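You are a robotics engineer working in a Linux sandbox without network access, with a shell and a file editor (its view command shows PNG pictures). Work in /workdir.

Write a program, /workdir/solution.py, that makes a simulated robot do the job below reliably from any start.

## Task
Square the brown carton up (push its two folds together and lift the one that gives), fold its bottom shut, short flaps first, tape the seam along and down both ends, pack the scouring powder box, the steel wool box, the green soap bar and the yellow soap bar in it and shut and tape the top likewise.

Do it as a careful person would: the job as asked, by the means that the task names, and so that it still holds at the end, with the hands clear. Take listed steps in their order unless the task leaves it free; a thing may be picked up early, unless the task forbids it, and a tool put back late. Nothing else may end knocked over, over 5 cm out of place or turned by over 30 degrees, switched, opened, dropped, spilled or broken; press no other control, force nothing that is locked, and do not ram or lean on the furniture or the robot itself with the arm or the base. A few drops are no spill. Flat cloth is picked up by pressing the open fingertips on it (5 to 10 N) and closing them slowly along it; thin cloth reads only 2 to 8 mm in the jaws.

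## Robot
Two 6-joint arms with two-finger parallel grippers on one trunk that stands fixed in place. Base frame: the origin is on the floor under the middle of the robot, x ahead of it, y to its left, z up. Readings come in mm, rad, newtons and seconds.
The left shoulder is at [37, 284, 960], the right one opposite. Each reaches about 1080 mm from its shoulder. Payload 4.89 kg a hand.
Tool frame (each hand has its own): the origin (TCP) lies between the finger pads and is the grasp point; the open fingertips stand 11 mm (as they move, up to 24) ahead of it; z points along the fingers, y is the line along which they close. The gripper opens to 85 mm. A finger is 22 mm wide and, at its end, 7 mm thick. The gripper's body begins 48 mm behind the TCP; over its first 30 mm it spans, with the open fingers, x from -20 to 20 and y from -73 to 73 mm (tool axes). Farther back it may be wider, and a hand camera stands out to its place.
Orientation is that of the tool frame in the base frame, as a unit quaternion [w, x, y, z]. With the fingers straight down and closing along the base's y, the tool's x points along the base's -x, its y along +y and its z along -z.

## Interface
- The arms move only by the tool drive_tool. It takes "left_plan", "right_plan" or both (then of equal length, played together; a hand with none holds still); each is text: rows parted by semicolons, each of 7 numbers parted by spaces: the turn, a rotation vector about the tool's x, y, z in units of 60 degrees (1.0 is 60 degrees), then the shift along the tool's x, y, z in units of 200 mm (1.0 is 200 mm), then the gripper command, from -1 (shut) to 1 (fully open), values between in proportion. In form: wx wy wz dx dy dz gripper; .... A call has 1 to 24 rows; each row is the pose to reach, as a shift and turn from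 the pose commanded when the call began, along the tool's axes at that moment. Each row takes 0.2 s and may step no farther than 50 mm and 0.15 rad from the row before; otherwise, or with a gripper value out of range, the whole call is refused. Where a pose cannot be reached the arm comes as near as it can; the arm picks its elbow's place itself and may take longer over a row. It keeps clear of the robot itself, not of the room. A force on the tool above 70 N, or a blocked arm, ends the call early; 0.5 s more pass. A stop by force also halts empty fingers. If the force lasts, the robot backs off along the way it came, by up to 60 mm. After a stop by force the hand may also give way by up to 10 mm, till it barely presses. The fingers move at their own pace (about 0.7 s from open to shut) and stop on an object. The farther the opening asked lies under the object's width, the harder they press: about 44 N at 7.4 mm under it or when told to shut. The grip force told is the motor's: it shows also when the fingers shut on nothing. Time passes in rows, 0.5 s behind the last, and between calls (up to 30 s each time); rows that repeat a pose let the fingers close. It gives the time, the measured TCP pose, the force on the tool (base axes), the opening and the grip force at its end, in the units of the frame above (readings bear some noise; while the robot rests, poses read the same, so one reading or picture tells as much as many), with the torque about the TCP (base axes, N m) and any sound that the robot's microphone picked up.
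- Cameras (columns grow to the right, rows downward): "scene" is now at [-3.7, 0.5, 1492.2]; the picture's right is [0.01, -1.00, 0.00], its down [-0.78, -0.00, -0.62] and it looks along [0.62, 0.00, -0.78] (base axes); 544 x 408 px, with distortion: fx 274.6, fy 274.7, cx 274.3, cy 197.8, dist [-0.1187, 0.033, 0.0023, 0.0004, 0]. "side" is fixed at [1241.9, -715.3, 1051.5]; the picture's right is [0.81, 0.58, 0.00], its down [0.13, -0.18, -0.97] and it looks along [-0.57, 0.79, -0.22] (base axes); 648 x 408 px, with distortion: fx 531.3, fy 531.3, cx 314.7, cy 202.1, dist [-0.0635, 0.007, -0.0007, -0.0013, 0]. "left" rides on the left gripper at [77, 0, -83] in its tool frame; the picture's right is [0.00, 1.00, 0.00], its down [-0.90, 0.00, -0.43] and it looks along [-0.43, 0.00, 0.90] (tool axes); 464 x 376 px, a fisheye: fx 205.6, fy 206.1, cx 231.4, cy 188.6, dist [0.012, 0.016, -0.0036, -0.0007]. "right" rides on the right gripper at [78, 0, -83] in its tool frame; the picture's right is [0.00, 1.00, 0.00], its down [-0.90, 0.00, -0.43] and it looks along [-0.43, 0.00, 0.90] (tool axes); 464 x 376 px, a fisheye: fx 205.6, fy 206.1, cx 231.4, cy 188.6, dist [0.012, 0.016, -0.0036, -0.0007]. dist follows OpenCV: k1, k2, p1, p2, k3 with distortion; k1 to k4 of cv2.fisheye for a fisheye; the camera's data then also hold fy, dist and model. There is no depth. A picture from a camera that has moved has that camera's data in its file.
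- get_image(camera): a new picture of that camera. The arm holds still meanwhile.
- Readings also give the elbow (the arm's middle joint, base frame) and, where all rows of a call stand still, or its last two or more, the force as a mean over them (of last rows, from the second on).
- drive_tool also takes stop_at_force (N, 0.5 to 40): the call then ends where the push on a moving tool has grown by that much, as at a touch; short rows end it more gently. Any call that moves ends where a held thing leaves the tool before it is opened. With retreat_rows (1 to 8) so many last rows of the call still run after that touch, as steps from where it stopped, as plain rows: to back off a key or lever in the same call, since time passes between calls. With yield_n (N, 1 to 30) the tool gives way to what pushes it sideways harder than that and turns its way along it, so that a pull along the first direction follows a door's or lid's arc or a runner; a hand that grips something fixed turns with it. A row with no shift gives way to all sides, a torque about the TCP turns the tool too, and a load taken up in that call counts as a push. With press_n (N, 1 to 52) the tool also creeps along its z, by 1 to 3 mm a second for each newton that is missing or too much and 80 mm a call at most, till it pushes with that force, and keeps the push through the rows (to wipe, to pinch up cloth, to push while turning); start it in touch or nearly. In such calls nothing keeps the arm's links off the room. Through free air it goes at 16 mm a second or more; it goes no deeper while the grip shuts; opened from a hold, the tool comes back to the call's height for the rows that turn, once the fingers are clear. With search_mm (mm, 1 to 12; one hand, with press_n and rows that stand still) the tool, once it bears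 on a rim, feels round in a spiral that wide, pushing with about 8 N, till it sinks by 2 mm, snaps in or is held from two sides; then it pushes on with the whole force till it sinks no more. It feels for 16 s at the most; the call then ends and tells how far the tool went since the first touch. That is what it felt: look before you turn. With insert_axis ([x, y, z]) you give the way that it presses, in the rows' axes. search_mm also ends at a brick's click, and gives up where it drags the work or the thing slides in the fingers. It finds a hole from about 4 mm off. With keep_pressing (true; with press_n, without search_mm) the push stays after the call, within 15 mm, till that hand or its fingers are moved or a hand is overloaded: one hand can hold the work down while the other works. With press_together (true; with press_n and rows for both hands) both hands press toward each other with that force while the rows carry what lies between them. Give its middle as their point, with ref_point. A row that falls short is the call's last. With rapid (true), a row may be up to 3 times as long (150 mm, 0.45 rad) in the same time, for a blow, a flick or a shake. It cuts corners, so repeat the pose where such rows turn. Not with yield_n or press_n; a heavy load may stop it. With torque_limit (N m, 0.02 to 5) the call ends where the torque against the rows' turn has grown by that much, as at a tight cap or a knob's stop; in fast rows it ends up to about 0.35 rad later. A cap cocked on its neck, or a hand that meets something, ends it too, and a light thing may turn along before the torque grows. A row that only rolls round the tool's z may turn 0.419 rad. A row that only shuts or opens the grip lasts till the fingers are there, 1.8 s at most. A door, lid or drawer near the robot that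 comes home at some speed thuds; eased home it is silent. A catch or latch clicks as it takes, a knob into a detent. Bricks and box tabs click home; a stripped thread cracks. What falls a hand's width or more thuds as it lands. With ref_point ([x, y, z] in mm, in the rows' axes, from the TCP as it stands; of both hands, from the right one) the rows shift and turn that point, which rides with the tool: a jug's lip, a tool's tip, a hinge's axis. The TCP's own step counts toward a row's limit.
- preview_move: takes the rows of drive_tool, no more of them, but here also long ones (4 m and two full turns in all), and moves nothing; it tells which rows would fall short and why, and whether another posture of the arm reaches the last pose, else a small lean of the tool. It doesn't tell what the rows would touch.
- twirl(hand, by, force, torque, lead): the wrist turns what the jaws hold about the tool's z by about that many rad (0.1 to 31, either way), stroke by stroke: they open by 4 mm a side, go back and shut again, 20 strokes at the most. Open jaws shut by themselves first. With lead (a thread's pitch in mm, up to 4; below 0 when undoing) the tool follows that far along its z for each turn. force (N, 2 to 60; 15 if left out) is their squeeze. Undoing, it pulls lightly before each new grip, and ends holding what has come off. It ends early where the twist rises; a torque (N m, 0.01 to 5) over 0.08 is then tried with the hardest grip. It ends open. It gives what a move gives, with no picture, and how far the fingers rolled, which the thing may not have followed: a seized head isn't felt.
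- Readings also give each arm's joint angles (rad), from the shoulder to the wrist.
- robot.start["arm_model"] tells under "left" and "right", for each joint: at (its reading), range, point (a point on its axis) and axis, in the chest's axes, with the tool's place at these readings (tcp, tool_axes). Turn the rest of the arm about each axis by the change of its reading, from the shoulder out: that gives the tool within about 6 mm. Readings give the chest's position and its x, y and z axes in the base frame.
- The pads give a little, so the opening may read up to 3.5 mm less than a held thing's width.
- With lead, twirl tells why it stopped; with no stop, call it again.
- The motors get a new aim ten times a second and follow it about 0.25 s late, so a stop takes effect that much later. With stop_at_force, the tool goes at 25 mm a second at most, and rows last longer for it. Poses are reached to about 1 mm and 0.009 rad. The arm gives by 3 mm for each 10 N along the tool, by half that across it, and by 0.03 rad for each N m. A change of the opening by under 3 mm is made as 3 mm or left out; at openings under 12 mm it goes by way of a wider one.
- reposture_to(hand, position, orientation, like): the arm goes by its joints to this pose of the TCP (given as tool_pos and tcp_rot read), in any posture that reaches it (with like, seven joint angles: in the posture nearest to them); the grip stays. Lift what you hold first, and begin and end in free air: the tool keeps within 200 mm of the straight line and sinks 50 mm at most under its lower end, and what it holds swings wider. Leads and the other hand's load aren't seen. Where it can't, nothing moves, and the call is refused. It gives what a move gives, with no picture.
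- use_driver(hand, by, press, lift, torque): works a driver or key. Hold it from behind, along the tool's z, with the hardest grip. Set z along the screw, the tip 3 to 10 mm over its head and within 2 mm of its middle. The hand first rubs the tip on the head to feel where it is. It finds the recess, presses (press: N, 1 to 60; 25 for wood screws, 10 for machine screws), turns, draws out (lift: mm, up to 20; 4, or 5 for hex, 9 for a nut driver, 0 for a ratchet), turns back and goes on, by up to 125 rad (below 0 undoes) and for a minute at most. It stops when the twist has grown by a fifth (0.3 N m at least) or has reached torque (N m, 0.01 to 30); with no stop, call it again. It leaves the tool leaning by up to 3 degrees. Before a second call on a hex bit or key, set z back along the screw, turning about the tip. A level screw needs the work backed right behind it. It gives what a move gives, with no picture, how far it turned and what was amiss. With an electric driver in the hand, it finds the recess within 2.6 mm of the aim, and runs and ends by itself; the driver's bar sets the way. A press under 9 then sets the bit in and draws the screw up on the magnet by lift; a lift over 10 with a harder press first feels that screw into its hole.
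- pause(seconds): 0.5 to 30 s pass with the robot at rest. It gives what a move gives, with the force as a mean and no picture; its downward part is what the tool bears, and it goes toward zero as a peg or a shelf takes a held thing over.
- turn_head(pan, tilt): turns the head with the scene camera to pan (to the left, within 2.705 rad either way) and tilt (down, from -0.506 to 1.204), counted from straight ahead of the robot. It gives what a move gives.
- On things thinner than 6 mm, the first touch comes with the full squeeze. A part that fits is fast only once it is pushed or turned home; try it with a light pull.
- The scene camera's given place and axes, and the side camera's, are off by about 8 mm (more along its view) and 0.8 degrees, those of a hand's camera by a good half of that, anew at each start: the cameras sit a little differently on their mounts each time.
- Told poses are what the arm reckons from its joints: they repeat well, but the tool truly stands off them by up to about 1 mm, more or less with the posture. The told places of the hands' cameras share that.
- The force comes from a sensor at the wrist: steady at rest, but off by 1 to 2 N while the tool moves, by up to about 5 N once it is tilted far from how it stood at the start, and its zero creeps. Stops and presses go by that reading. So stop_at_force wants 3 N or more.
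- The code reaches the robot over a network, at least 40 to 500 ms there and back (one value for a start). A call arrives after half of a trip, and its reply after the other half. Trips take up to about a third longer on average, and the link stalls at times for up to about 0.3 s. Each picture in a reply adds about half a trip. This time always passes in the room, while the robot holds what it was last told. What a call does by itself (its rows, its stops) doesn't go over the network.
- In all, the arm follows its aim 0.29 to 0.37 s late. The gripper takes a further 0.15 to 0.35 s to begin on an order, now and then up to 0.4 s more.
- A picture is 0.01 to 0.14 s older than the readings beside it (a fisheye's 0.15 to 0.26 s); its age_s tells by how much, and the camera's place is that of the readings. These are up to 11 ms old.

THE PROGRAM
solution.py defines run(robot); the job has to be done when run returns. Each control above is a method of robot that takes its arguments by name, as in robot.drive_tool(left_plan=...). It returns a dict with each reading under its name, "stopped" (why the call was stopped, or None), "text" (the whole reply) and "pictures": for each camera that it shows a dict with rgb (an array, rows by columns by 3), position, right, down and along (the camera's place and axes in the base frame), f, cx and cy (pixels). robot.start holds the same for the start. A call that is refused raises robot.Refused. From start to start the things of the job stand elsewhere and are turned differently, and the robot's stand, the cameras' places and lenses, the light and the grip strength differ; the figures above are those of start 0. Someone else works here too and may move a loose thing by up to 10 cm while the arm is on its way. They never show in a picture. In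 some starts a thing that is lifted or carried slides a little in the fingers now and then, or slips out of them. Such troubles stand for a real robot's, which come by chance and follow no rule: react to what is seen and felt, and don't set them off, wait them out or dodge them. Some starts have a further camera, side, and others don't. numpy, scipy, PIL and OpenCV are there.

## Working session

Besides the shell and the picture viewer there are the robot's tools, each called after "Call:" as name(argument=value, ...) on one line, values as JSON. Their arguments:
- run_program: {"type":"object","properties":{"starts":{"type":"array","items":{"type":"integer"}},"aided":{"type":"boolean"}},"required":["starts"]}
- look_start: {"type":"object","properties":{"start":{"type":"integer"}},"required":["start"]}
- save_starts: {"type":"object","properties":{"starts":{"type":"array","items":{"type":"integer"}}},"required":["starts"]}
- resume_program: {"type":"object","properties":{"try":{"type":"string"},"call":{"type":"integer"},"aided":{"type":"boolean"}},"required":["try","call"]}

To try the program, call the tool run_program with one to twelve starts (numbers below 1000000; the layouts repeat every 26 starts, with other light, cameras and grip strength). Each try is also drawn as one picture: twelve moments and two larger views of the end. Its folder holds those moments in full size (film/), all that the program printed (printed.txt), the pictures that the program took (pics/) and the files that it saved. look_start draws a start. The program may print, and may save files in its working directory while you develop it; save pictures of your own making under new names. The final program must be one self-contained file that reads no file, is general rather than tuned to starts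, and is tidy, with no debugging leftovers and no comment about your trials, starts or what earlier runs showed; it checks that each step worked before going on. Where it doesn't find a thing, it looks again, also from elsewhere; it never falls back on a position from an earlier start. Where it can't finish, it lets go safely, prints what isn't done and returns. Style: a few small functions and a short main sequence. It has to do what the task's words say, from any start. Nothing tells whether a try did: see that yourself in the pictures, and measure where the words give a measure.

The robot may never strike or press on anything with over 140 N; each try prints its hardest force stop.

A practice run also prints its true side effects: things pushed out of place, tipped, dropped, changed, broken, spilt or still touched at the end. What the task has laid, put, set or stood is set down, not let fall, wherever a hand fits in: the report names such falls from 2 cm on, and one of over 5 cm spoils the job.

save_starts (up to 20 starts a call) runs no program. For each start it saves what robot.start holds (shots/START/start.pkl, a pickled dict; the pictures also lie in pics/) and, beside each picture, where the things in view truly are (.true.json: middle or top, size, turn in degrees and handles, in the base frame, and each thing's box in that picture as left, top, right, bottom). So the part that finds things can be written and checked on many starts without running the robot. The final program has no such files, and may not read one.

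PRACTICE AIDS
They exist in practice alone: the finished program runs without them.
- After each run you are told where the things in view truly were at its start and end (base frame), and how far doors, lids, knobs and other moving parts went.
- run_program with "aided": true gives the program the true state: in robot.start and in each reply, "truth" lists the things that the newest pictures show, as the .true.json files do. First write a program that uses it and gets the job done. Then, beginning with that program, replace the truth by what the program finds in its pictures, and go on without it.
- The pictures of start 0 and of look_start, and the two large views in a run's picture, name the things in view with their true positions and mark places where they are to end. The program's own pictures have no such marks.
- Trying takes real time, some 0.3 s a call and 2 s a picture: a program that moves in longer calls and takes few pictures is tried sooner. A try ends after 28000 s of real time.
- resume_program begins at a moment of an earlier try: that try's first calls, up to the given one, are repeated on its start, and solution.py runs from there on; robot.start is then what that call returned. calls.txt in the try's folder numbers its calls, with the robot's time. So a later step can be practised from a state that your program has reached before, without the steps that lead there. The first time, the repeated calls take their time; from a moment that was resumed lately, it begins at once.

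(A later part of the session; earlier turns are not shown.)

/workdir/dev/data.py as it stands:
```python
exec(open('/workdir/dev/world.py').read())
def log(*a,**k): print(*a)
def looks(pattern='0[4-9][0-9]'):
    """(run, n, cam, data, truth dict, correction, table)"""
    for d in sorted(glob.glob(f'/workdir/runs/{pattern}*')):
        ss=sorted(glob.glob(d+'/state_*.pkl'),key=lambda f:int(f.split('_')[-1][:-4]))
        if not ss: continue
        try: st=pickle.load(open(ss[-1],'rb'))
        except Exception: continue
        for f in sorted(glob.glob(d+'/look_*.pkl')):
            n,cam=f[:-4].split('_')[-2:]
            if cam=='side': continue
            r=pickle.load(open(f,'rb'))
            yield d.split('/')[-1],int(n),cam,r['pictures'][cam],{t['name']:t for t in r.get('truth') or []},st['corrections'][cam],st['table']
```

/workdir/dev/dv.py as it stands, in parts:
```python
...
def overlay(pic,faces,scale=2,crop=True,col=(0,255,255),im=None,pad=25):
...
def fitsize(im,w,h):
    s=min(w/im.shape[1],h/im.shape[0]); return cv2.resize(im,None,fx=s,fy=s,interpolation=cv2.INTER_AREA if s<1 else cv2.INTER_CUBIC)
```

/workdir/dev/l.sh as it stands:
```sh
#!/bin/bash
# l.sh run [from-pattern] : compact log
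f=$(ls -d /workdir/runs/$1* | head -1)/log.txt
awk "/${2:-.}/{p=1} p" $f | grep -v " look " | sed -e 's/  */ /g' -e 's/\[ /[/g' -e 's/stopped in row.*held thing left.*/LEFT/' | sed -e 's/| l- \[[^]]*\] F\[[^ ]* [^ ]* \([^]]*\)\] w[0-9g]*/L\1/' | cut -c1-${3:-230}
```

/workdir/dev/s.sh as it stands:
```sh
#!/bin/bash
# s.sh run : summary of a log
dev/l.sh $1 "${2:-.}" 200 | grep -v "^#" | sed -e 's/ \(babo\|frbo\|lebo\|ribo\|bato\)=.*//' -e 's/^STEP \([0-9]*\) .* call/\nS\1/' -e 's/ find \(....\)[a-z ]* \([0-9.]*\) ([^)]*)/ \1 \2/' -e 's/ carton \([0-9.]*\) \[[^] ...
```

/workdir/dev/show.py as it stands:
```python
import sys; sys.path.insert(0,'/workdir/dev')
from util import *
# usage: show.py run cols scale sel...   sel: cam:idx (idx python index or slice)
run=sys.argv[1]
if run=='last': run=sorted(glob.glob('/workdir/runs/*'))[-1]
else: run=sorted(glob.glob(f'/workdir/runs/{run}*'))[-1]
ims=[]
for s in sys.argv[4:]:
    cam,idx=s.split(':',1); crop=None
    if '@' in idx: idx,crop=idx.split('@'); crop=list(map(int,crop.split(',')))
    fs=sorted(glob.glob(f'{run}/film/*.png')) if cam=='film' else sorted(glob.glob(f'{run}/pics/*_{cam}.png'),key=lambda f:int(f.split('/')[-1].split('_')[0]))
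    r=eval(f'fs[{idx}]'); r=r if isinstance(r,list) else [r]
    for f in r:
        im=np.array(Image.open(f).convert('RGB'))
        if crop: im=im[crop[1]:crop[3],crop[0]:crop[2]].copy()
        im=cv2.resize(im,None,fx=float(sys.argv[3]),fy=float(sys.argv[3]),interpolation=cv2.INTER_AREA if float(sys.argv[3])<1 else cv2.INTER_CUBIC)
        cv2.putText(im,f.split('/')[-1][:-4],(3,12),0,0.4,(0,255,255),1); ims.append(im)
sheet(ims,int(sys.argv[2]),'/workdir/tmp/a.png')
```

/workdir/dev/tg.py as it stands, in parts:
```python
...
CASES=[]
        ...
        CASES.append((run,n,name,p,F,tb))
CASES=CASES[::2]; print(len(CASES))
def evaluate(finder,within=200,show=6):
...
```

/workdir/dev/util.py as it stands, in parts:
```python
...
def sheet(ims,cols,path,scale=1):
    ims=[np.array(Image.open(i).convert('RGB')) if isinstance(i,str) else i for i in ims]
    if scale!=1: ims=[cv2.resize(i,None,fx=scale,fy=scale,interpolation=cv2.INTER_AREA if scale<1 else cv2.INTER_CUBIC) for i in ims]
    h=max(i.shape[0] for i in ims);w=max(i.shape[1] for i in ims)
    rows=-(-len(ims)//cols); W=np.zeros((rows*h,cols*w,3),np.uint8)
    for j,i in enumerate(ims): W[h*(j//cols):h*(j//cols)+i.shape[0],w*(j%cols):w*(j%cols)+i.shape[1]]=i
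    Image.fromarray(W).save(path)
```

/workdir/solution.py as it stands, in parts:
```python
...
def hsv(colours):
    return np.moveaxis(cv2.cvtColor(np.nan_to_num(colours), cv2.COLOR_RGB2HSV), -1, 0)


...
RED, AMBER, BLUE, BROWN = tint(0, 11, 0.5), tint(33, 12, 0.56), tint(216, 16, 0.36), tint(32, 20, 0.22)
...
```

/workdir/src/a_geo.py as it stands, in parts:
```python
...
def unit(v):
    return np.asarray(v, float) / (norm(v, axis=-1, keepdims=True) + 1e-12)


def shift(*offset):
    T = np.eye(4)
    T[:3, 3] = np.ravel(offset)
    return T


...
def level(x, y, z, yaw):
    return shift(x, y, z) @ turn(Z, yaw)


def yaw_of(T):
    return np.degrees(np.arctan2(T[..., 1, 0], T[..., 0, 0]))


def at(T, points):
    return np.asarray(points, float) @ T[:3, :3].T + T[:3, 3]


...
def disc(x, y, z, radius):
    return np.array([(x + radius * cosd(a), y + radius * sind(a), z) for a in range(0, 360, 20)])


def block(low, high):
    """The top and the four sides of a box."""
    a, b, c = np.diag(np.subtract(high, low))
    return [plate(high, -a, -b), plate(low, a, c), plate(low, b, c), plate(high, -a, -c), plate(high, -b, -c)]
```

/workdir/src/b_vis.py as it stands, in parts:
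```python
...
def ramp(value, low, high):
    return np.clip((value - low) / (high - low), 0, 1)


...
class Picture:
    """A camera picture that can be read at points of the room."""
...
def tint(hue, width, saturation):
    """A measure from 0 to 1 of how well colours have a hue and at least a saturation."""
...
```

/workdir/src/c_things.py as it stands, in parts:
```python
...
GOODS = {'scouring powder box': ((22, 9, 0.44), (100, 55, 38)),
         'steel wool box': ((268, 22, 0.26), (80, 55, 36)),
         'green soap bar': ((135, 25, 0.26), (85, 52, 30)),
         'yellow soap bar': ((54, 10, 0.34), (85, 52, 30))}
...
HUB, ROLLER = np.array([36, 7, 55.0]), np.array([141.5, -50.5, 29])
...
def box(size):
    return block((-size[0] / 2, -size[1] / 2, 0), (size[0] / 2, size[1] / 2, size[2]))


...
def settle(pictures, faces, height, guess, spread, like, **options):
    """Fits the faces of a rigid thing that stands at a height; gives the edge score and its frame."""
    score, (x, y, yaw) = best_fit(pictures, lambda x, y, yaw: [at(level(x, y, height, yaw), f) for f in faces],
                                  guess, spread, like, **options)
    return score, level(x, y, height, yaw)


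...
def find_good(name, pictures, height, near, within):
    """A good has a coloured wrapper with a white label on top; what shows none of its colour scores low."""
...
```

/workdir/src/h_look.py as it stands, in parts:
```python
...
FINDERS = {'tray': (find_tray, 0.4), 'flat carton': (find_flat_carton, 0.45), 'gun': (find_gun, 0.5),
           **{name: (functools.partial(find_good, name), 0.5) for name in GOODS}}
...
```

View /workdir/tmp/a.png

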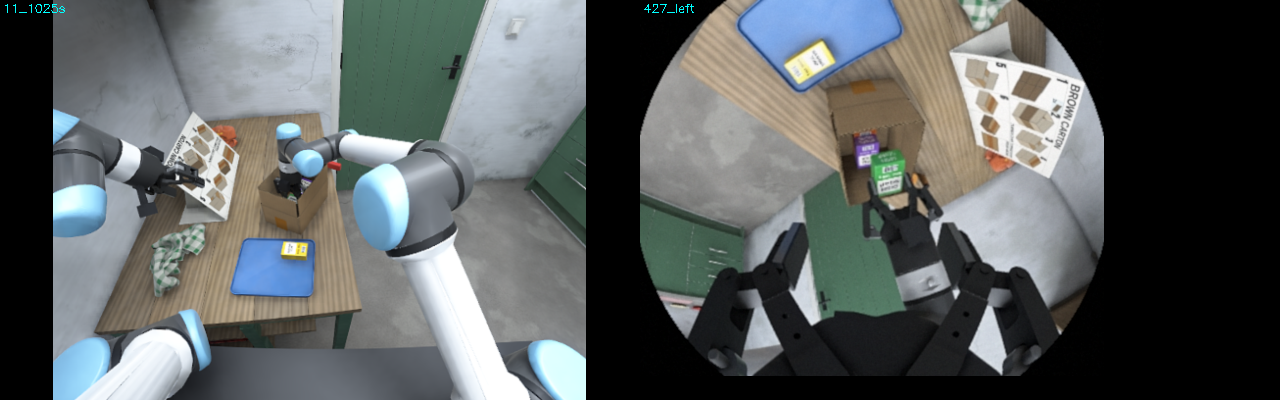

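```bash
cd /workdir && for r in 048_start0 049_start0 050_start0 052_start9 053_start1; do echo $r; cat runs/$r/log.txt runs/$r/printed.txt | grep -E "grasp|set at" | awk '/grasp/{g=$0} /set at/{print g, $0}'; done; grep -n "^#290\|^#291\|^#320\|^#349" runs/054_start41/log.txt; sed -n '291,293p' runs/054_start41/calls.txt | cut -c1-900
```

```text
048_start0
049_start0
   grasp right (0, 15, 180, 180) 9    set at -3.4
   grasp right (0, 15, 0, 180) 12    set at 37.6
050_start0
   grasp right (0, 15, 180, 0) 10    set at -3.2
   grasp right (0, 15, 0, 180) 13    set at -3.1
   grasp right (18, 5, 0, 0) 7    set at 1.1
   grasp right (0, 15, 0, 0) 14    set at -0.2
052_start9
   grasp left (0, 20, 180, 0) -2    set at -0.9
   grasp left (0, 25, 180, 0) 1    set at -1.2
   grasp right (18, 5, 180, 180) -3    set at -0.6
   grasp right (18, 5, 0, 0) 5    set at -0.4
053_start1
   grasp right (0, 15, 180, 0) 8    set at 2.0
   grasp right (0, 10, 180, 0) 5    set at -1.1
   grasp right (18, 5, 180, 180) 6    set at 4.5
   grasp right (-18, -25, 180, 0) 4    set at 3.6
375:#290 t=801 | r1 [661 105 976] F[ 0.   0.4 -1.4] w52g19  
376:#291 t=809 | r5 [661 106 816] F[ 0.4  0.4 -1.8] w52g19 touch 
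413:#320 t=880 | r5 [661 107 812] F[ 0.7  0.4 -0.9] w52g19 touch 
450:#349 t=952 | r5 [660 109 813] F[ 0.4  0.2 -0.9] w52g19 touch 
291 809.1 s drive_tool
292 810.2 s drive_tool
293 811.7 s drive_tool
```

```bash
cd /workdir && sed -i 's/CASES=CASES\[::2\]; //' dev/tg.py && cat > /tmp/t.py <<'EOF'
exec(open('/workdir/dev/tg.py').read())
res=[]
for run,n,name,p,F,tb in CASES:
    sc,G=find_good(name,[p],tb,F[:3,3],60); D=inv(F)@G; res.append((abs(D[0,3]),abs(D[1,3]),sc,G,norm(p.eye-F[:3,3])))
ims=[]
for k in np.argsort([-r[0] for r in res])[:12]:
    run,n,name,p,F,tb=CASES[k]; G=res[k][3]
    im=overlay(p,[at(F,f) for f in box(GOODS[name][1])],4,crop=False,col=(255,0,0))
    im=fitsize(overlay(p,[at(G,f) for f in box(GOODS[name][1])],4,im=im,pad=70),360,300); cv2.putText(im,f'{run[9:]} {n} {res[k][0]:.0f} {res[k][2]:.2f}',(3,12),0,0.5,(0,0,0),1); ims.append(im)
sheet(ims,4,'/workdir/tmp/a.png')
v=np.array([(r[0],r[1],r[2],r[4]) for r in res]); print(np.percentile(v[v[:,3]<260],[5,50,90,100],axis=0),np.percentile(v[v[:,3]>260],[5,50,90,100],axis=0))
EOF
python3 /tmp/t.py
```

```text
184
[[  0.46   0.04   0.6  181.05]
 [  1.62   0.71   0.74 201.9 ]
 [  9.22   2.08   0.85 235.06]
 [  9.44   2.77   1.   247.41]] [[  0.4    0.14   0.67 302.29]
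 [  2.5    1.3    0.81 371.36]
 [  4.82   2.78   0.88 465.8 ]
 [ 10.36   4.25   0.91 485.09]]
```

View /workdir/tmp/a.png

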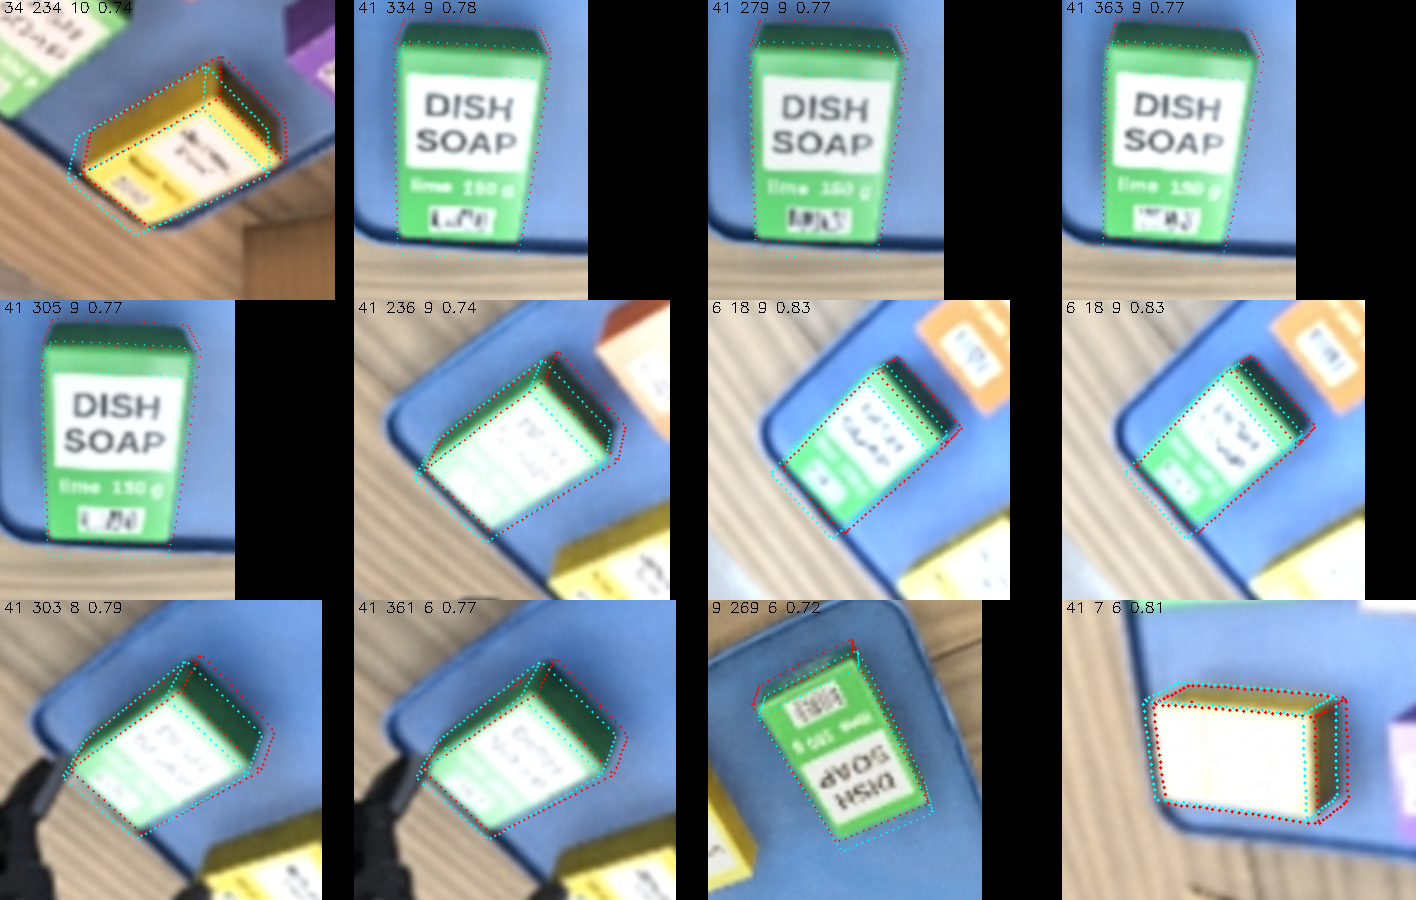

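```bash
cd /workdir && cat > /tmp/t.py <<'EOF'
exec(open('/workdir/dev/tg.py').read())
def test(contrast,lo,hi):
    res=[]
    def wh(c):
        _, s, v = hsv(c); return ramp(s, hi, lo) * ramp(v, 0.4, 0.6)
    rg=np.random.default_rng(0)
    for run,n,name,p,F,tb in CASES:
        (hue,width,sat),size=GOODS[name]
        wr=lambda c: np.maximum(tint(hue,width,.6*sat)(c),wh(c))
        sc,G=settle([p],box(size),tb+4,np.array([*F[:2,3],yaw_of(F)])+rg.normal(0,4,3),(8,8,8),wr,contrast=contrast,pitch=4)
        D=inv(F)@G; res.append((abs(D[0,3]),abs(D[1,3]),abs(yaw_of(D)),sc))
    print(contrast,lo,hi,*np.percentile(res,[0,50,90,97,100],axis=0).T,flush=True)
for a in ((.7,.18,.3),(.4,.18,.3),(.15,.18,.3),(.4,.1,.2),(.15,.1,.2),(0,.1,.2)): test(*a)
EOF
python3 /tmp/t.py
```

```text
184
0.7 0.18 0.3 [0.03 2.39 5.03 8.76 9.82] [0.01 1.26 2.66 3.26 4.37] [0.01 0.62 1.55 2.14 2.64] [0.46 0.8  0.87 0.89 1.  ]
0.4 0.18 0.3 [0.01 2.33 5.32 8.6  9.27] [0.   1.36 2.58 3.52 4.01] [0.   0.73 1.69 2.54 2.88] [0.45 0.71 0.82 0.86 1.  ]
0.15 0.18 0.3 [0.   1.98 6.13 8.38 8.88] [0.01 1.38 3.22 4.5  7.79] [0.   0.79 1.99 2.73 3.35] [0.38 0.65 0.77 0.83 1.  ]
0.4 0.1 0.2 [ 0.04  2.29  6.32  8.98 10.81] [0.01 1.43 2.68 3.37 5.84] [0.   0.7  2.08 3.58 5.88] [0.3  0.71 0.81 0.84 0.97]
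0.15 0.1 0.2 [0.03 1.94 7.62 8.71 9.6 ] [0.   1.48 3.25 5.59 9.41] [0.01 0.81 2.13 3.13 6.5 ] [0.33 0.65 0.79 0.83 0.97]
0 0.1 0.2 [ 0.03  1.81  7.89  8.93 11.3 ] [0.03 1.58 3.34 6.38 8.56] [0.01 0.8  2.35 3.8  5.62] [0.33 0.62 0.77 0.82 0.97]
```

```bash
cd /workdir && dev/s.sh 054_start37 | cut -c1-500; dev/l.sh 054_start37 "STEP 6" 150 | head -36; dev/l.sh 054_start37 "STEP 3" 150 | head -8
```

```text
 tray 0.15 e(125 35 -5.6); flat 0.63 e(6 8 0.3); find gun 0.82 (1119 103 103.4); scou 0.14 e(328 -45 -39.5); stee 0.67 e(3 16 0.4); gree 0.29 e(111 148 -5.8); yell 0.65 e(4 10 0.9); tray 0.54 e(0 14 0.1); flat 0.66 e(3 8 -0.5); find gun 0.82 (1112 102 103.0); scou 0.66 e(3 18 -1.0); stee 0.67 e(1 -4 -0.5); gree 0.69 e(2 10 -1.9); yell 0.63 e(3 13 -0.6); tray 0.45 e(-0 -6 -0.1); scou 0.88 e(1 -3 -0.2); stee 0.80 e(-2 -3 0.7); gree 0.80 e(-1 -5 -0.5); yell 0.75 e(-1 -5 -1.6)
S1 14 t=36; flat 0.66 e(0 -4 -0.3); flat 0.76 e(1 -2 -0.6); flat 0.75 e(1 2 1.0)
S2 30 t=70; find gun 0.63 (1097 83 103.3) e(-1 4 0.3); find gun 0.63 (1036 -47 70.6) e(-2 2 0.6)
S3 39 t=86; flat 0.75 e(-0 1 1.0); RETRY 44 square_carton the fingers did not come down beside the folds; flat 0.75 e(0 1 1.1); C0.72 30.8 31.2 e [4 -1 0]; C0.35 33.2 90.6 e [-6 -0 -33]; C0.37 43.8 90.6 e [-10 9 -23]; C0.78 91.6 90.6 e [1 -2 1] 
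S4 82 t=205; C0.78 91.1 90.6 e [1 -1 1]; hug 28 squeeze 6.4; C0.73 89.7 89.5 e [2 -0 1]; hug 38 squeeze 6.2; C0.71 91.0 87.4 e [-2 -1 1] 
S5 106 t=296; find gun 0.65 (1034 -46 70.8) e(-2 5 0.8); find gun 0.42 (964 -51 67.4) e(-2 4 -0.6); find gun 0.37 (964 -51 67.5) e(-3 4 -0.5); find gun 0.38 (964 -51 67.6) e(-3 4 -0.4)
S6 120 t=335; C0.70 90.6 87.4 e [-2 -1 1] 
S7 140 t=392
S8 147 t=412; C0.43 93.0 87.8 e [30 54 1] frto=6; C0.56 90.3 87.8 e [3 1 1] frto=6; find gun 0.72 (969 -48 68.6) e(2 1 0.6); find gun 0.69 (967 -50 68.4) e(-1 2 0.4); in hand 0.67167234 [-1.4 1.1 2.5]; rolled depth 17.2; RETRY 173 tape_seam no tape comes off the roll; C0.48 89.9 89.9 e [4 28 0]; C0.51 89.7 90.0 e [4 9 1]; C0.55 90.6 90.0 e [2 -2 1]; find gun 0.71 (968 -48 69.5) e(1 1 0.5); find gun 0.74 (966 -49 69.3) e(-1 3 0.3); in hand 0.64548534 [-0.2 0.7 3.2]; rolled depth 20.3; rolled dept
STEP 6 fold the bottom flaps call 120 t=335
#121 t=339 | l9 [610 83 1150] F[1.7 0.3 -1.3] w85 
#123 t=345 | r14 [574 -82 1124] F[1. -1.8 2.3] w85 
 carton 0.70 [718. 16. 871.] corner 90.6 87.4 e [-2. -1. 1.] 
#125 t=348 | l3 [591 100 1031] F[1.7 0.2 -2.3] w60 
#126 t=350 | r6 [780 -52 1031] F[1.1 0.5 1.1] w85 
#127 t=353 | l2 [591 101 966] F[1.4 0.3 -1.8] w60 | r2 [780 -52 966] F[0.1 -0.5 0.8] w85 
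#128 t=358 | l18 [654 59 931] F[0.4 0.4 2.3] w60 | r18 [736 -23 930] F[2.5 -0.8 7.9] w86g4 
#129 t=361 | r11 [708 -4 929] F[3.5 -4.9 7.6] w85 
#130 t=362 | l2 [625 78 977] F[2.3 0.2 -2.4] w60 
#131 t=366 | l4 [642 159 996] F[2. 0.4 -3.3] w40 
#132 t=369 | l2 [679 134 977] F[1.9 0.7 -2.8] w40 | r2 [707 -3 927] F[0.8 -1.1 4.1] w85 
#133 t=371 | l3 [681 134 977] F[3. 2. -2.3] w4g38 
#134 t=374 | l11 [652 100 976] F[3.9 15.7 53.8] w27g42 
#135 t=376 | l3 [651 97 963] F[-9.4 6.8 23.7] w43g12 
#136 t=377 | l2 [618 132 973] F[1.8 0.5 -2.2] w40 LEFT
#137 t=378 | l1 [619 132 974] F[0.6 1.6 -1.5] w40 
#138 t=385 | l17 [786 120 991] F[1.7 -0.9 -2. ] w60 
#139 t=391 | l21 [737 44 942] F[4.2 2.2 1.4] w60 | r- [708 -4 929] F[3. -3.6 6.5] w85 
#140 t=392 | r3 [707 -3 1027] F[-0.4 -0.6 0.3] w85 
STEP 7 shut the bottom call 140 t=392
#141 t=393 | l1 [736 43 937] F[2.9 0.2 1.2] w59 
#142 t=398 | r7 [649 -88 994] F[2.1 -1.8 1.3] w40 
#143 t=403 | r24 [699 -12 943] F[-1. -2. 3.5] w40 
#144 t=404 | l1 [736 43 966] F[2.1 -0.4 -2.4] w61 
#145 t=408 | l12 [664 62 993] F[1.2 0.8 -1.7] w76 
#146 t=410 | l6 [661 55 954] F[1.6 0.8 37.5] w75 
#147 t=412 L37.4 | r2 [681 -40 991] F[1.3 -1.2 1.6] w40 
STEP 8 tape the bottom call 147 t=412
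#149 t=416 L37.8 | r5 [612 -54 1114] F[1. -1.8 1.6] w85 
 carton 0.43 [712. 25. 871.] corner 93.0 87.8 e [30. 54. 1.] frto=6 lebo=69 ribo=72
 carton 0.56 [685. -28. 871.] corner 90.3 87.8 e [3. 1. 1.] frto=6 lebo=69 ribo=72
#151 t=420 L38.3 | r9 [932 -84 952] F[1.3 -1.5 2.1] w85 
 find gun 0.72 (969 -48 68.6) e(2 1 0.6)
#153 t=425 L38.5 | r17 [972 -94 823] F[0.8 -0.8 1.7] w50 
 find gun 0.69 (967 -50 68.4) e(-1 2 0.4)
STEP 3 square the carton up call 39 t=86
#40 t=88 | r2 [719 -57 1048] F[0.3 -0.7 0.2] w85 
 find flat carton 0.75 (707 148 -65.0) e(-0 1 1.0)
#42 t=94 | l8 [698 168 788] F[-0.3 0. -0.1] w41 
#43 t=98 | r12 [874 -211 789] F[0.2 -0.2 0.8] w40 
#44 t=100 | l1 [698 168 766] F[0. 0.2 1. ] w41 | r1 [874 -212 768] F[0. -0.1 0.4] w40 touch 
 RETRY 44 square_carton the fingers did not come down beside the folds
#45 t=101 | r3 [874 -212 768] F[0. -0.1 0.4] w48 
```

```bash
cd /workdir && for r in 052_start9 053_start1 054_start34 054_start41 054_start37; do echo $r; dev/l.sh $r "STEP 6" 250 | grep -A8 " l1[6-9] .* r1[6-9] " | grep -v "^--" | awk '/ l1[6-9] .* r1[6-9] .*w8/{k=0;ok=1} ok{k++; if(k==1||k==2||k==5||k==7) printf "%s   ", $0; if(k==7){print ""; ok=0}}' | sed -e 's/t=[0-9]* | //g' -e 's/[lr][0-9]* \[[^]]*\] //g' -e 's/ w[0-9g]*//g'; done; ls runs/054_start37/film; python3 dev/show.py 054_start37 2 1 right:-16:-12
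```

```text
052_start9
#101 F[-2.5 1.6 17.2] | F[0.6 -0.8 6.6]    #102 t=328 L14.7 | F[1.5 -0.1 4.1]    #105 F[1.8 0.7 -0.7]    #107 F[2.1 0. -0.2]    
#316 F[-10.7 6.3 26.4] | F[1. -0.6 4.9]    #317 t=910 L29.8 | F[30.7 -8.9 18.1]    #320 F[1.8 1.3 0.2]     RETRY 321 fold_flaps a hand met somethinghere it should move freely   
#337 F[-6.9 4.7 21.1] | F[1.4 -0.9 4.3]    #338 t=958 L14.7 | F[-0.5 -0.2 2.6]    #341 F[1.7 0.8 -0.6]    #343 F[4.4 -0.2 0.4] | r- [750 -157 850] F[-1.2 1.9 4.5]    
053_start1
#116 F[-0.5 0.7 4. ] | F[1.9 -1. 7.1]    #117 F[2.2 -0.8 3.7]    #120 F[0.2 0.8 0.2] | F[0.2 -0.6 4.5]    #122 F[0.7 2. 2.4]    
#322 F[-0.5 1.5 4.1] | F[-0.3 -3.3 5.8]    #323 F[1.1 -0.3 3. ]    #326 F[0.4 1. 0.2] | F[0.1 -0.2 3.9]    #328 F[-0.7 5.8 -0.5]    
054_start34
#120 F[-1.3 0.1 5.1] | F[1.2 -0.5 6.2]    #121 F[1.9 -2.2 4.7]    #124 F[-0.5 0.2 0.8] | F[1.4 -0.9 4. ]    #126 F[1.8 1.1 2.2]    
054_start41
#112 F[-1. 1.3 2. ] | F[1.3 -0.1 6.7]    #113 F[1. -2.6 4. ]    #116 F[2.2 1.5 -5.3] | F[0.4 -0.8 4. ]    #118 F[2.3 1.3 -4.1]    
054_start37
#128 F[0.4 0.4 2.3] | F[2.5 -0.8 7.9]    #129 F[3.5 -4.9 7.6]    #132 F[1.9 0.7 -2.8] | F[0.8 -1.1 4.1]    #134 F[3.9 15.7 53.8]    
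00_0s.png
01_26s.png
02_73s.png
03_100s.png
04_130s.png
05_186s.png
06_249s.png
07_350s.png
08_434s.png
09_538s.png
10_740s.png
11_793s.png
```

```bash
cd /workdir && cat > /tmp/t.py <<'EOF'
exec(open('/workdir/dev/data.py').read())
import re
np.set_printoptions(precision=2)
# looks that were used for the gun / flat carton
used={}
for d in sorted(glob.glob('runs/05[2-9]*')):
    last=None
    for l in open(d+'/log.txt'):
        m=re.match(r'#(\d+) look',l)
        if m: last=int(m.group(1))
        m=re.match(r' +find (gun|flat carton|tray) ([\d.]+) \(([-\d]+) ([-\d]+) ([-\d.]+)',l)
        if m and last>9: used[d.split('/')[-1],last]=(m.group(1),*map(float,m.groups()[1:]))
S=collections.defaultdict(list)
for run,n,cam,data,T,cor,tb in looks('05[2-9]'):
    if (run,n) not in used: continue
    name,old,x,y,yaw=used[run,n]; t=T.get({'tray': 'blue tray', 'gun': 'red tape gun', 'flat carton': 'brown carton'}[name])
    if not t: continue
    sc,F=FINDERS[name][0]([Picture(data,cor)],tb,np.array([x,y,0]),200)
    D = inv(level(*t['centre'], t['yaw']) @ shift(-110 * (name == 'flat carton'), 0, 0)) @ F
    S[name].append((old,sc,abs(D[0,3]),abs(D[1,3]),abs((yaw_of(D)+45)%90-45)))
    if sc<0.55: print(run,n,name,np.array(S[name][-1]))
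for k,v in S.items(): print(k,len(v),*np.percentile(v,[0,10,50,90,100],axis=0).T)
EOF
python3 /tmp/t.py
```

```text
054_start37 116 gun [0.42 0.42 2.9  3.35 1.32]
054_start37 118 gun [0.37 0.3  3.22 5.28 0.64]
054_start37 120 gun [0.38 0.35 2.32 4.61 1.41]
tray 10 [0.45 0.45 0.69 0.89 0.89] [0.65 0.67 0.74 0.78 0.83] [0.28 0.43 1.09 1.93 2.97] [0.71 0.73 1.84 3.67 4.74] [0.15 0.17 0.51 0.8  0.94]
flat carton 57 [0.61 0.62 0.76 0.77 0.81] [0.6  0.64 0.67 0.76 0.78] [0.04 0.26 1.18 4.02 5.2 ] [0.02 0.24 1.2  3.13 3.83] [0.   0.06 0.28 0.72 1.26]
gun 62 [0.37 0.6  0.68 0.76 0.82] [0.3  0.62 0.69 0.77 0.86] [0.02 0.3  1.04 2.9  4.75] [0.1  0.66 2.42 7.52 8.69] [0.01 0.2  0.52 1.21 1.94]
```

```bash
cd /workdir && cat > dev/lk.py <<'EOF'
# lk.py run scale n n n ... : shows looks by call number
import sys; sys.path.insert(0,'/workdir/dev')
from util import *
d=sorted(glob.glob(f'/workdir/runs/{sys.argv[1]}*'))[0]; ims=[]
for n in sys.argv[3:]:
    f=glob.glob(f'{d}/look_{int(n):03d}_*.pkl')[0]; r=pickle.load(open(f,'rb')); im=list(r['pictures'].values())[0]['rgb']
    im=cv2.resize(im,None,fx=float(sys.argv[2]),fy=float(sys.argv[2]),interpolation=cv2.INTER_AREA); cv2.putText(im,f.split('/')[-1][5:-4],(3,12),0,0.4,(0,255,255),1); ims.append(im)
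sheet(ims,4,'/workdir/tmp/a.png')
EOF
python3 dev/lk.py 054_start37 0.8 116 118 120
```

```text
(no output)
```

View /workdir/tmp/a.png

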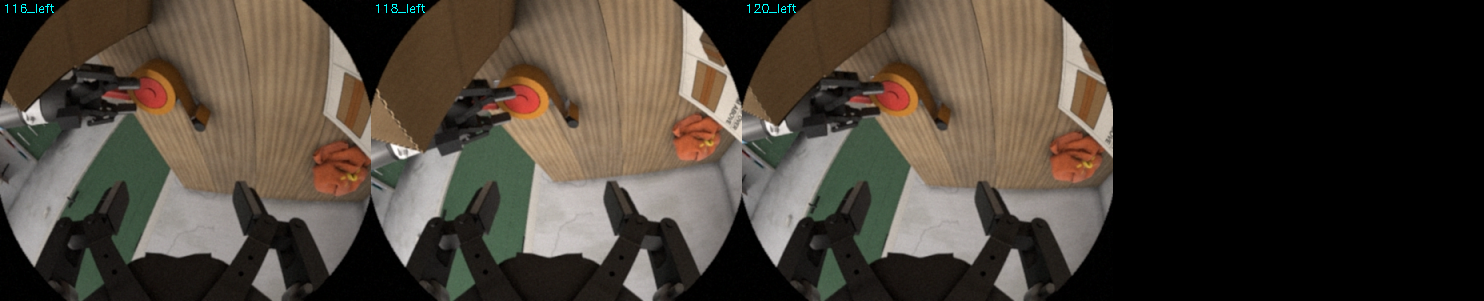

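```bash
cd /workdir && cat > dev/tc.py <<'EOF'
exec(open('/workdir/dev/data.py').read())
import re
np.set_printoptions(precision=2)
used=collections.defaultdict(list)
for d in sorted(glob.glob('runs/05[2-9]*')):
    last=None
    for l in open(d+'/log.txt'):
        m=re.match(r'#(\d+) look',l)
        if m: last=int(m.group(1))
        m=re.match(r' +find ([a-z ]+) ([\d.]+) \(([-\d]+) ([-\d]+) ([-\d.]+)\) e\(([-\d]+) ([-\d]+)',l)
        if m and last>9 and float(m.group(2))>.5: used[d.split('/')[-1],last].append((m.group(1),*map(float,m.groups()[1:])))
S=collections.defaultdict(list)
for run,n,cam,data,T,cor,tb in looks('05[2-9]'):
    for name,old,x,y,yaw,ex,ey in used.get((run,n),[]):
        t=T.get({'tray': 'blue tray', 'gun': 'red tape gun', 'flat carton': 'brown carton'}.get(name,name))
        if not t or max(abs(ex),abs(ey))>8.5: continue
        p=Picture(data,cor); sc,F=FINDERS[name][0]([p],tb,np.array([x,y,0]),60)
        c=F[:3,3]+(110*F[:3,0] if name=='flat carton' else 0); e=(c-t['centre'])[:2]
        P=at(F,(185,0,8) if name=='flat carton' else (0,0,45) if name=='gun' else (0,0,13 if name=='tray' else 25))
        ray=unit(P-p.eye); pivot=p.eye+105*p.axes[2]+35*p.axes[1]
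        J=np.array([(lambda v:(v-ray*v[2]/ray[2])[:2])(v) for v in [np.cross(a,P-pivot)*np.pi/180 for a in p.axes]]).T
        S[run[4:],cam].append((e,J,name))
for k,v in S.items():
    e=np.concatenate([x[0] for x in v]); J=np.vstack([x[1] for x in v])
    out=''
    for m in (2,3):
        w=np.linalg.lstsq(np.vstack([J[:,:m],2*np.eye(m)]),np.r_[e,np.zeros(m)],rcond=None)[0]; r=e-J[:,:m]@w; out+=f' | {w} rms {r.std():.1f} max {abs(r).max():.1f}'
    print(k,len(v),'rms %.1f max %.1f'%(np.sqrt((e**2).mean()),abs(e).max()),out)
EOF
python3 dev/tc.py
```

```text
('start1', 'left') 13 rms 2.0 max 4.1  | [-0.19 -0.35] rms 1.7 max 4.0 | [-0.18 -0.46  0.26] rms 1.7 max 3.5
('start1', 'right') 41 rms 48.5 max 122.1  | [-0.37  8.56] rms 41.0 max 85.2 | [-0.19  8.3   0.59] rms 41.0 max 85.2
('start6', 'left') 29 rms 4.0 max 8.5  | [ 0.63 -0.4 ] rms 2.6 max 6.1 | [ 0.28 -0.98  1.53] rms 2.2 max 7.0
('start6', 'right') 13 rms 64.2 max 171.7  | [6.31 1.25] rms 58.6 max 139.4 | [ 16.47 -13.42  27.65] rms 48.6 max 101.9
('start9', 'left') 10 rms 2.5 max 6.3  | [-0.79  0.35] rms 0.9 max 3.1 | [-0.8   0.4  -0.11] rms 0.9 max 3.1
('start9', 'right') 11 rms 36.1 max 115.7  | [-1.43 -0.42] rms 35.8 max 114.8 | [-2.08  1.09 -3.89] rms 35.5 max 109.8
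('start34', 'left') 23 rms 21.2 max 54.0  | [-3.8  -1.83] rms 16.7 max 37.5 | [-4.29 -3.87  3.23] rms 16.0 max 36.4
('start34', 'right') 1 rms 2.1 max 2.6  | [-0.47  0.05] rms 0.4 max 2.3 | [-0.46  0.07 -0.15] rms 0.5 max 2.3
('start37', 'left') 9 rms 23.2 max 91.3  | [ 1.2  -2.36] rms 21.7 max 80.3 | [ 1.63 -1.71 -1.31] rms 21.6 max 79.1
('start37', 'right') 11 rms 12.0 max 28.3  | [-0.07 -4.21] rms 6.4 max 12.8 | [ 0.01 -4.39  0.4 ] rms 6.3 max 12.8
('start41', 'left') 19 rms 29.9 max 103.4  | [1.61 0.74] rms 29.2 max 96.6 | [ 1.74  1.52 -1.45] rms 29.1 max 97.8
('start41', 'right') 4 rms 1.1 max 2.1  | [-0.24 -0.11] rms 1.0 max 2.0 | [-0.24 -0.1  -0.03] rms 1.0 max 1.9
```

```bash
cd /workdir && sed -i "s/np.array(\[x,y,0\]),60)/np.array([x,y,0]),250 if name=='flat carton' else 60)/" dev/tc.py && python3 dev/tc.py
```

```text
('start1', 'left') 13 rms 2.0 max 4.1  | [-0.19 -0.35] rms 1.7 max 4.0 | [-0.18 -0.46  0.26] rms 1.7 max 3.5
('start1', 'right') 41 rms 1.2 max 5.1  | [0.06 0.03] rms 1.2 max 4.9 | [0.05 0.03 0.  ] rms 1.2 max 4.9
('start6', 'left') 29 rms 4.0 max 8.5  | [ 0.63 -0.4 ] rms 2.6 max 6.1 | [ 0.28 -0.98  1.53] rms 2.2 max 7.0
('start6', 'right') 13 rms 1.7 max 2.8  | [ 0.16 -0.35] rms 0.9 max 1.8 | [ 0.18 -0.1  -0.57] rms 0.9 max 1.7
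('start9', 'left') 10 rms 2.5 max 6.3  | [-0.79  0.35] rms 0.9 max 3.1 | [-0.8   0.4  -0.11] rms 0.9 max 3.1
('start9', 'right') 11 rms 2.6 max 5.5  | [ 0.07 -0.99] rms 1.4 max 2.7 | [ 0.06 -1.17  0.31] rms 1.3 max 2.7
('start34', 'left') 23 rms 2.3 max 4.8  | [-0.31 -0.21] rms 1.9 max 4.6 | [-0.47 -0.61  0.86] rms 1.6 max 4.5
('start34', 'right') 1 rms 2.1 max 2.6  | [-0.47  0.05] rms 0.4 max 2.3 | [-0.46  0.07 -0.15] rms 0.5 max 2.3
('start37', 'left') 9 rms 3.0 max 5.6  | [ 0.04 -0.67] rms 2.1 max 3.6 | [-0.15 -0.9   0.6 ] rms 1.8 max 4.0
('start37', 'right') 11 rms 2.2 max 3.6  | [-0.42  0.25] rms 1.6 max 3.7 | [-0.44  0.1   0.31] rms 1.6 max 3.8
('start41', 'left') 19 rms 3.2 max 7.7  | [-0.13 -0.73] rms 2.1 max 5.5 | [-0.25 -1.18  1.06] rms 1.6 max 3.6
('start41', 'right') 4 rms 1.1 max 2.1  | [-0.24 -0.11] rms 1.0 max 2.0 | [-0.24 -0.1  -0.03] rms 1.0 max 1.9
```

```bash
cd /workdir && cat > /tmp/t.py <<'EOF'
exec(open('/workdir/dev/tc.py').read().split('S=collections')[0])
C=[]
for run,n,cam,data,T,cor,tb in looks('05[2-9]'):
    for name,old,x,y,yaw,ex,ey in used.get((run,n),[]):
        if name=='gun' and 'red tape gun' in T: C.append((run,Picture(data,cor),tb,np.array([x,y,yaw]),T['red tape gun']))
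for hz,r,hy in ((55,37,0),(53,37.5,0),(51,38,0),(53,37.5,1),(53,38.5,1)):
    G=block((-152, -29-hy, 14), (-27, -9+hy, 44))+[disc(36,7,hz,r)]; out=collections.defaultdict(list)
    for run,p,tb,g,t in C[::2]:
        sc,F=settle([p],G,tb,g,(10,10,8),RED,pitch=4); D=inv(level(*t['centre'],t['yaw']))@F
        ray=unit(at(F,HUB)-p.eye); e=(F[:3,3]-t['centre'])[:2]
        out[ray[2]>-.75].append((e@unit(ray[:2]),D[0,3],D[1,3],(yaw_of(D)+45)%90-45,sc))
    print(hz,r,hy,[(len(v),np.mean(v,0),np.std(v,0)) for k,v in sorted(out.items())])
EOF
python3 /tmp/t.py
```

```text
55 37 0 [(8, array([-0.5 , -0.98,  1.33,  0.4 ,  0.71]), array([1.2 , 0.81, 1.38, 0.57, 0.08])), (22, array([-3.12,  0.44,  3.64,  0.13,  0.71]), array([3.16, 1.5 , 2.85, 0.6 , 0.04]))]
53 37.5 0 [(8, array([ 0.26, -0.61,  1.26,  0.34,  0.71]), array([1.19, 0.69, 1.63, 0.59, 0.08])), (22, array([-1.7 ,  0.5 ,  2.73, -0.56,  0.7 ]), array([3.12, 1.75, 2.62, 0.88, 0.05]))]
51 38 0 [(8, array([ 1.19, -0.14,  1.05,  0.25,  0.72]), array([1.19, 0.92, 2.01, 0.77, 0.08])), (22, array([ 0.3 ,  0.34,  1.32, -1.4 ,  0.69]), array([2.64, 2.67, 2.11, 1.27, 0.05]))]
53 37.5 1 [(8, array([ 0.32, -0.71,  1.34,  0.05,  0.62]), array([1.45, 1.07, 1.78, 0.46, 0.09])), (22, array([-1.9 ,  0.4 ,  2.99, -0.88,  0.65]), array([2.98, 1.75, 2.52, 0.92, 0.04]))]
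53 38.5 1 [(8, array([-0.89, -1.22,  1.64,  0.32,  0.53]), array([1.82, 2.63, 1.78, 0.52, 0.07])), (22, array([-2.27,  1.24,  3.97, -0.29,  0.58]), array([3.55, 2.75, 2.81, 1.21, 0.05]))]
```

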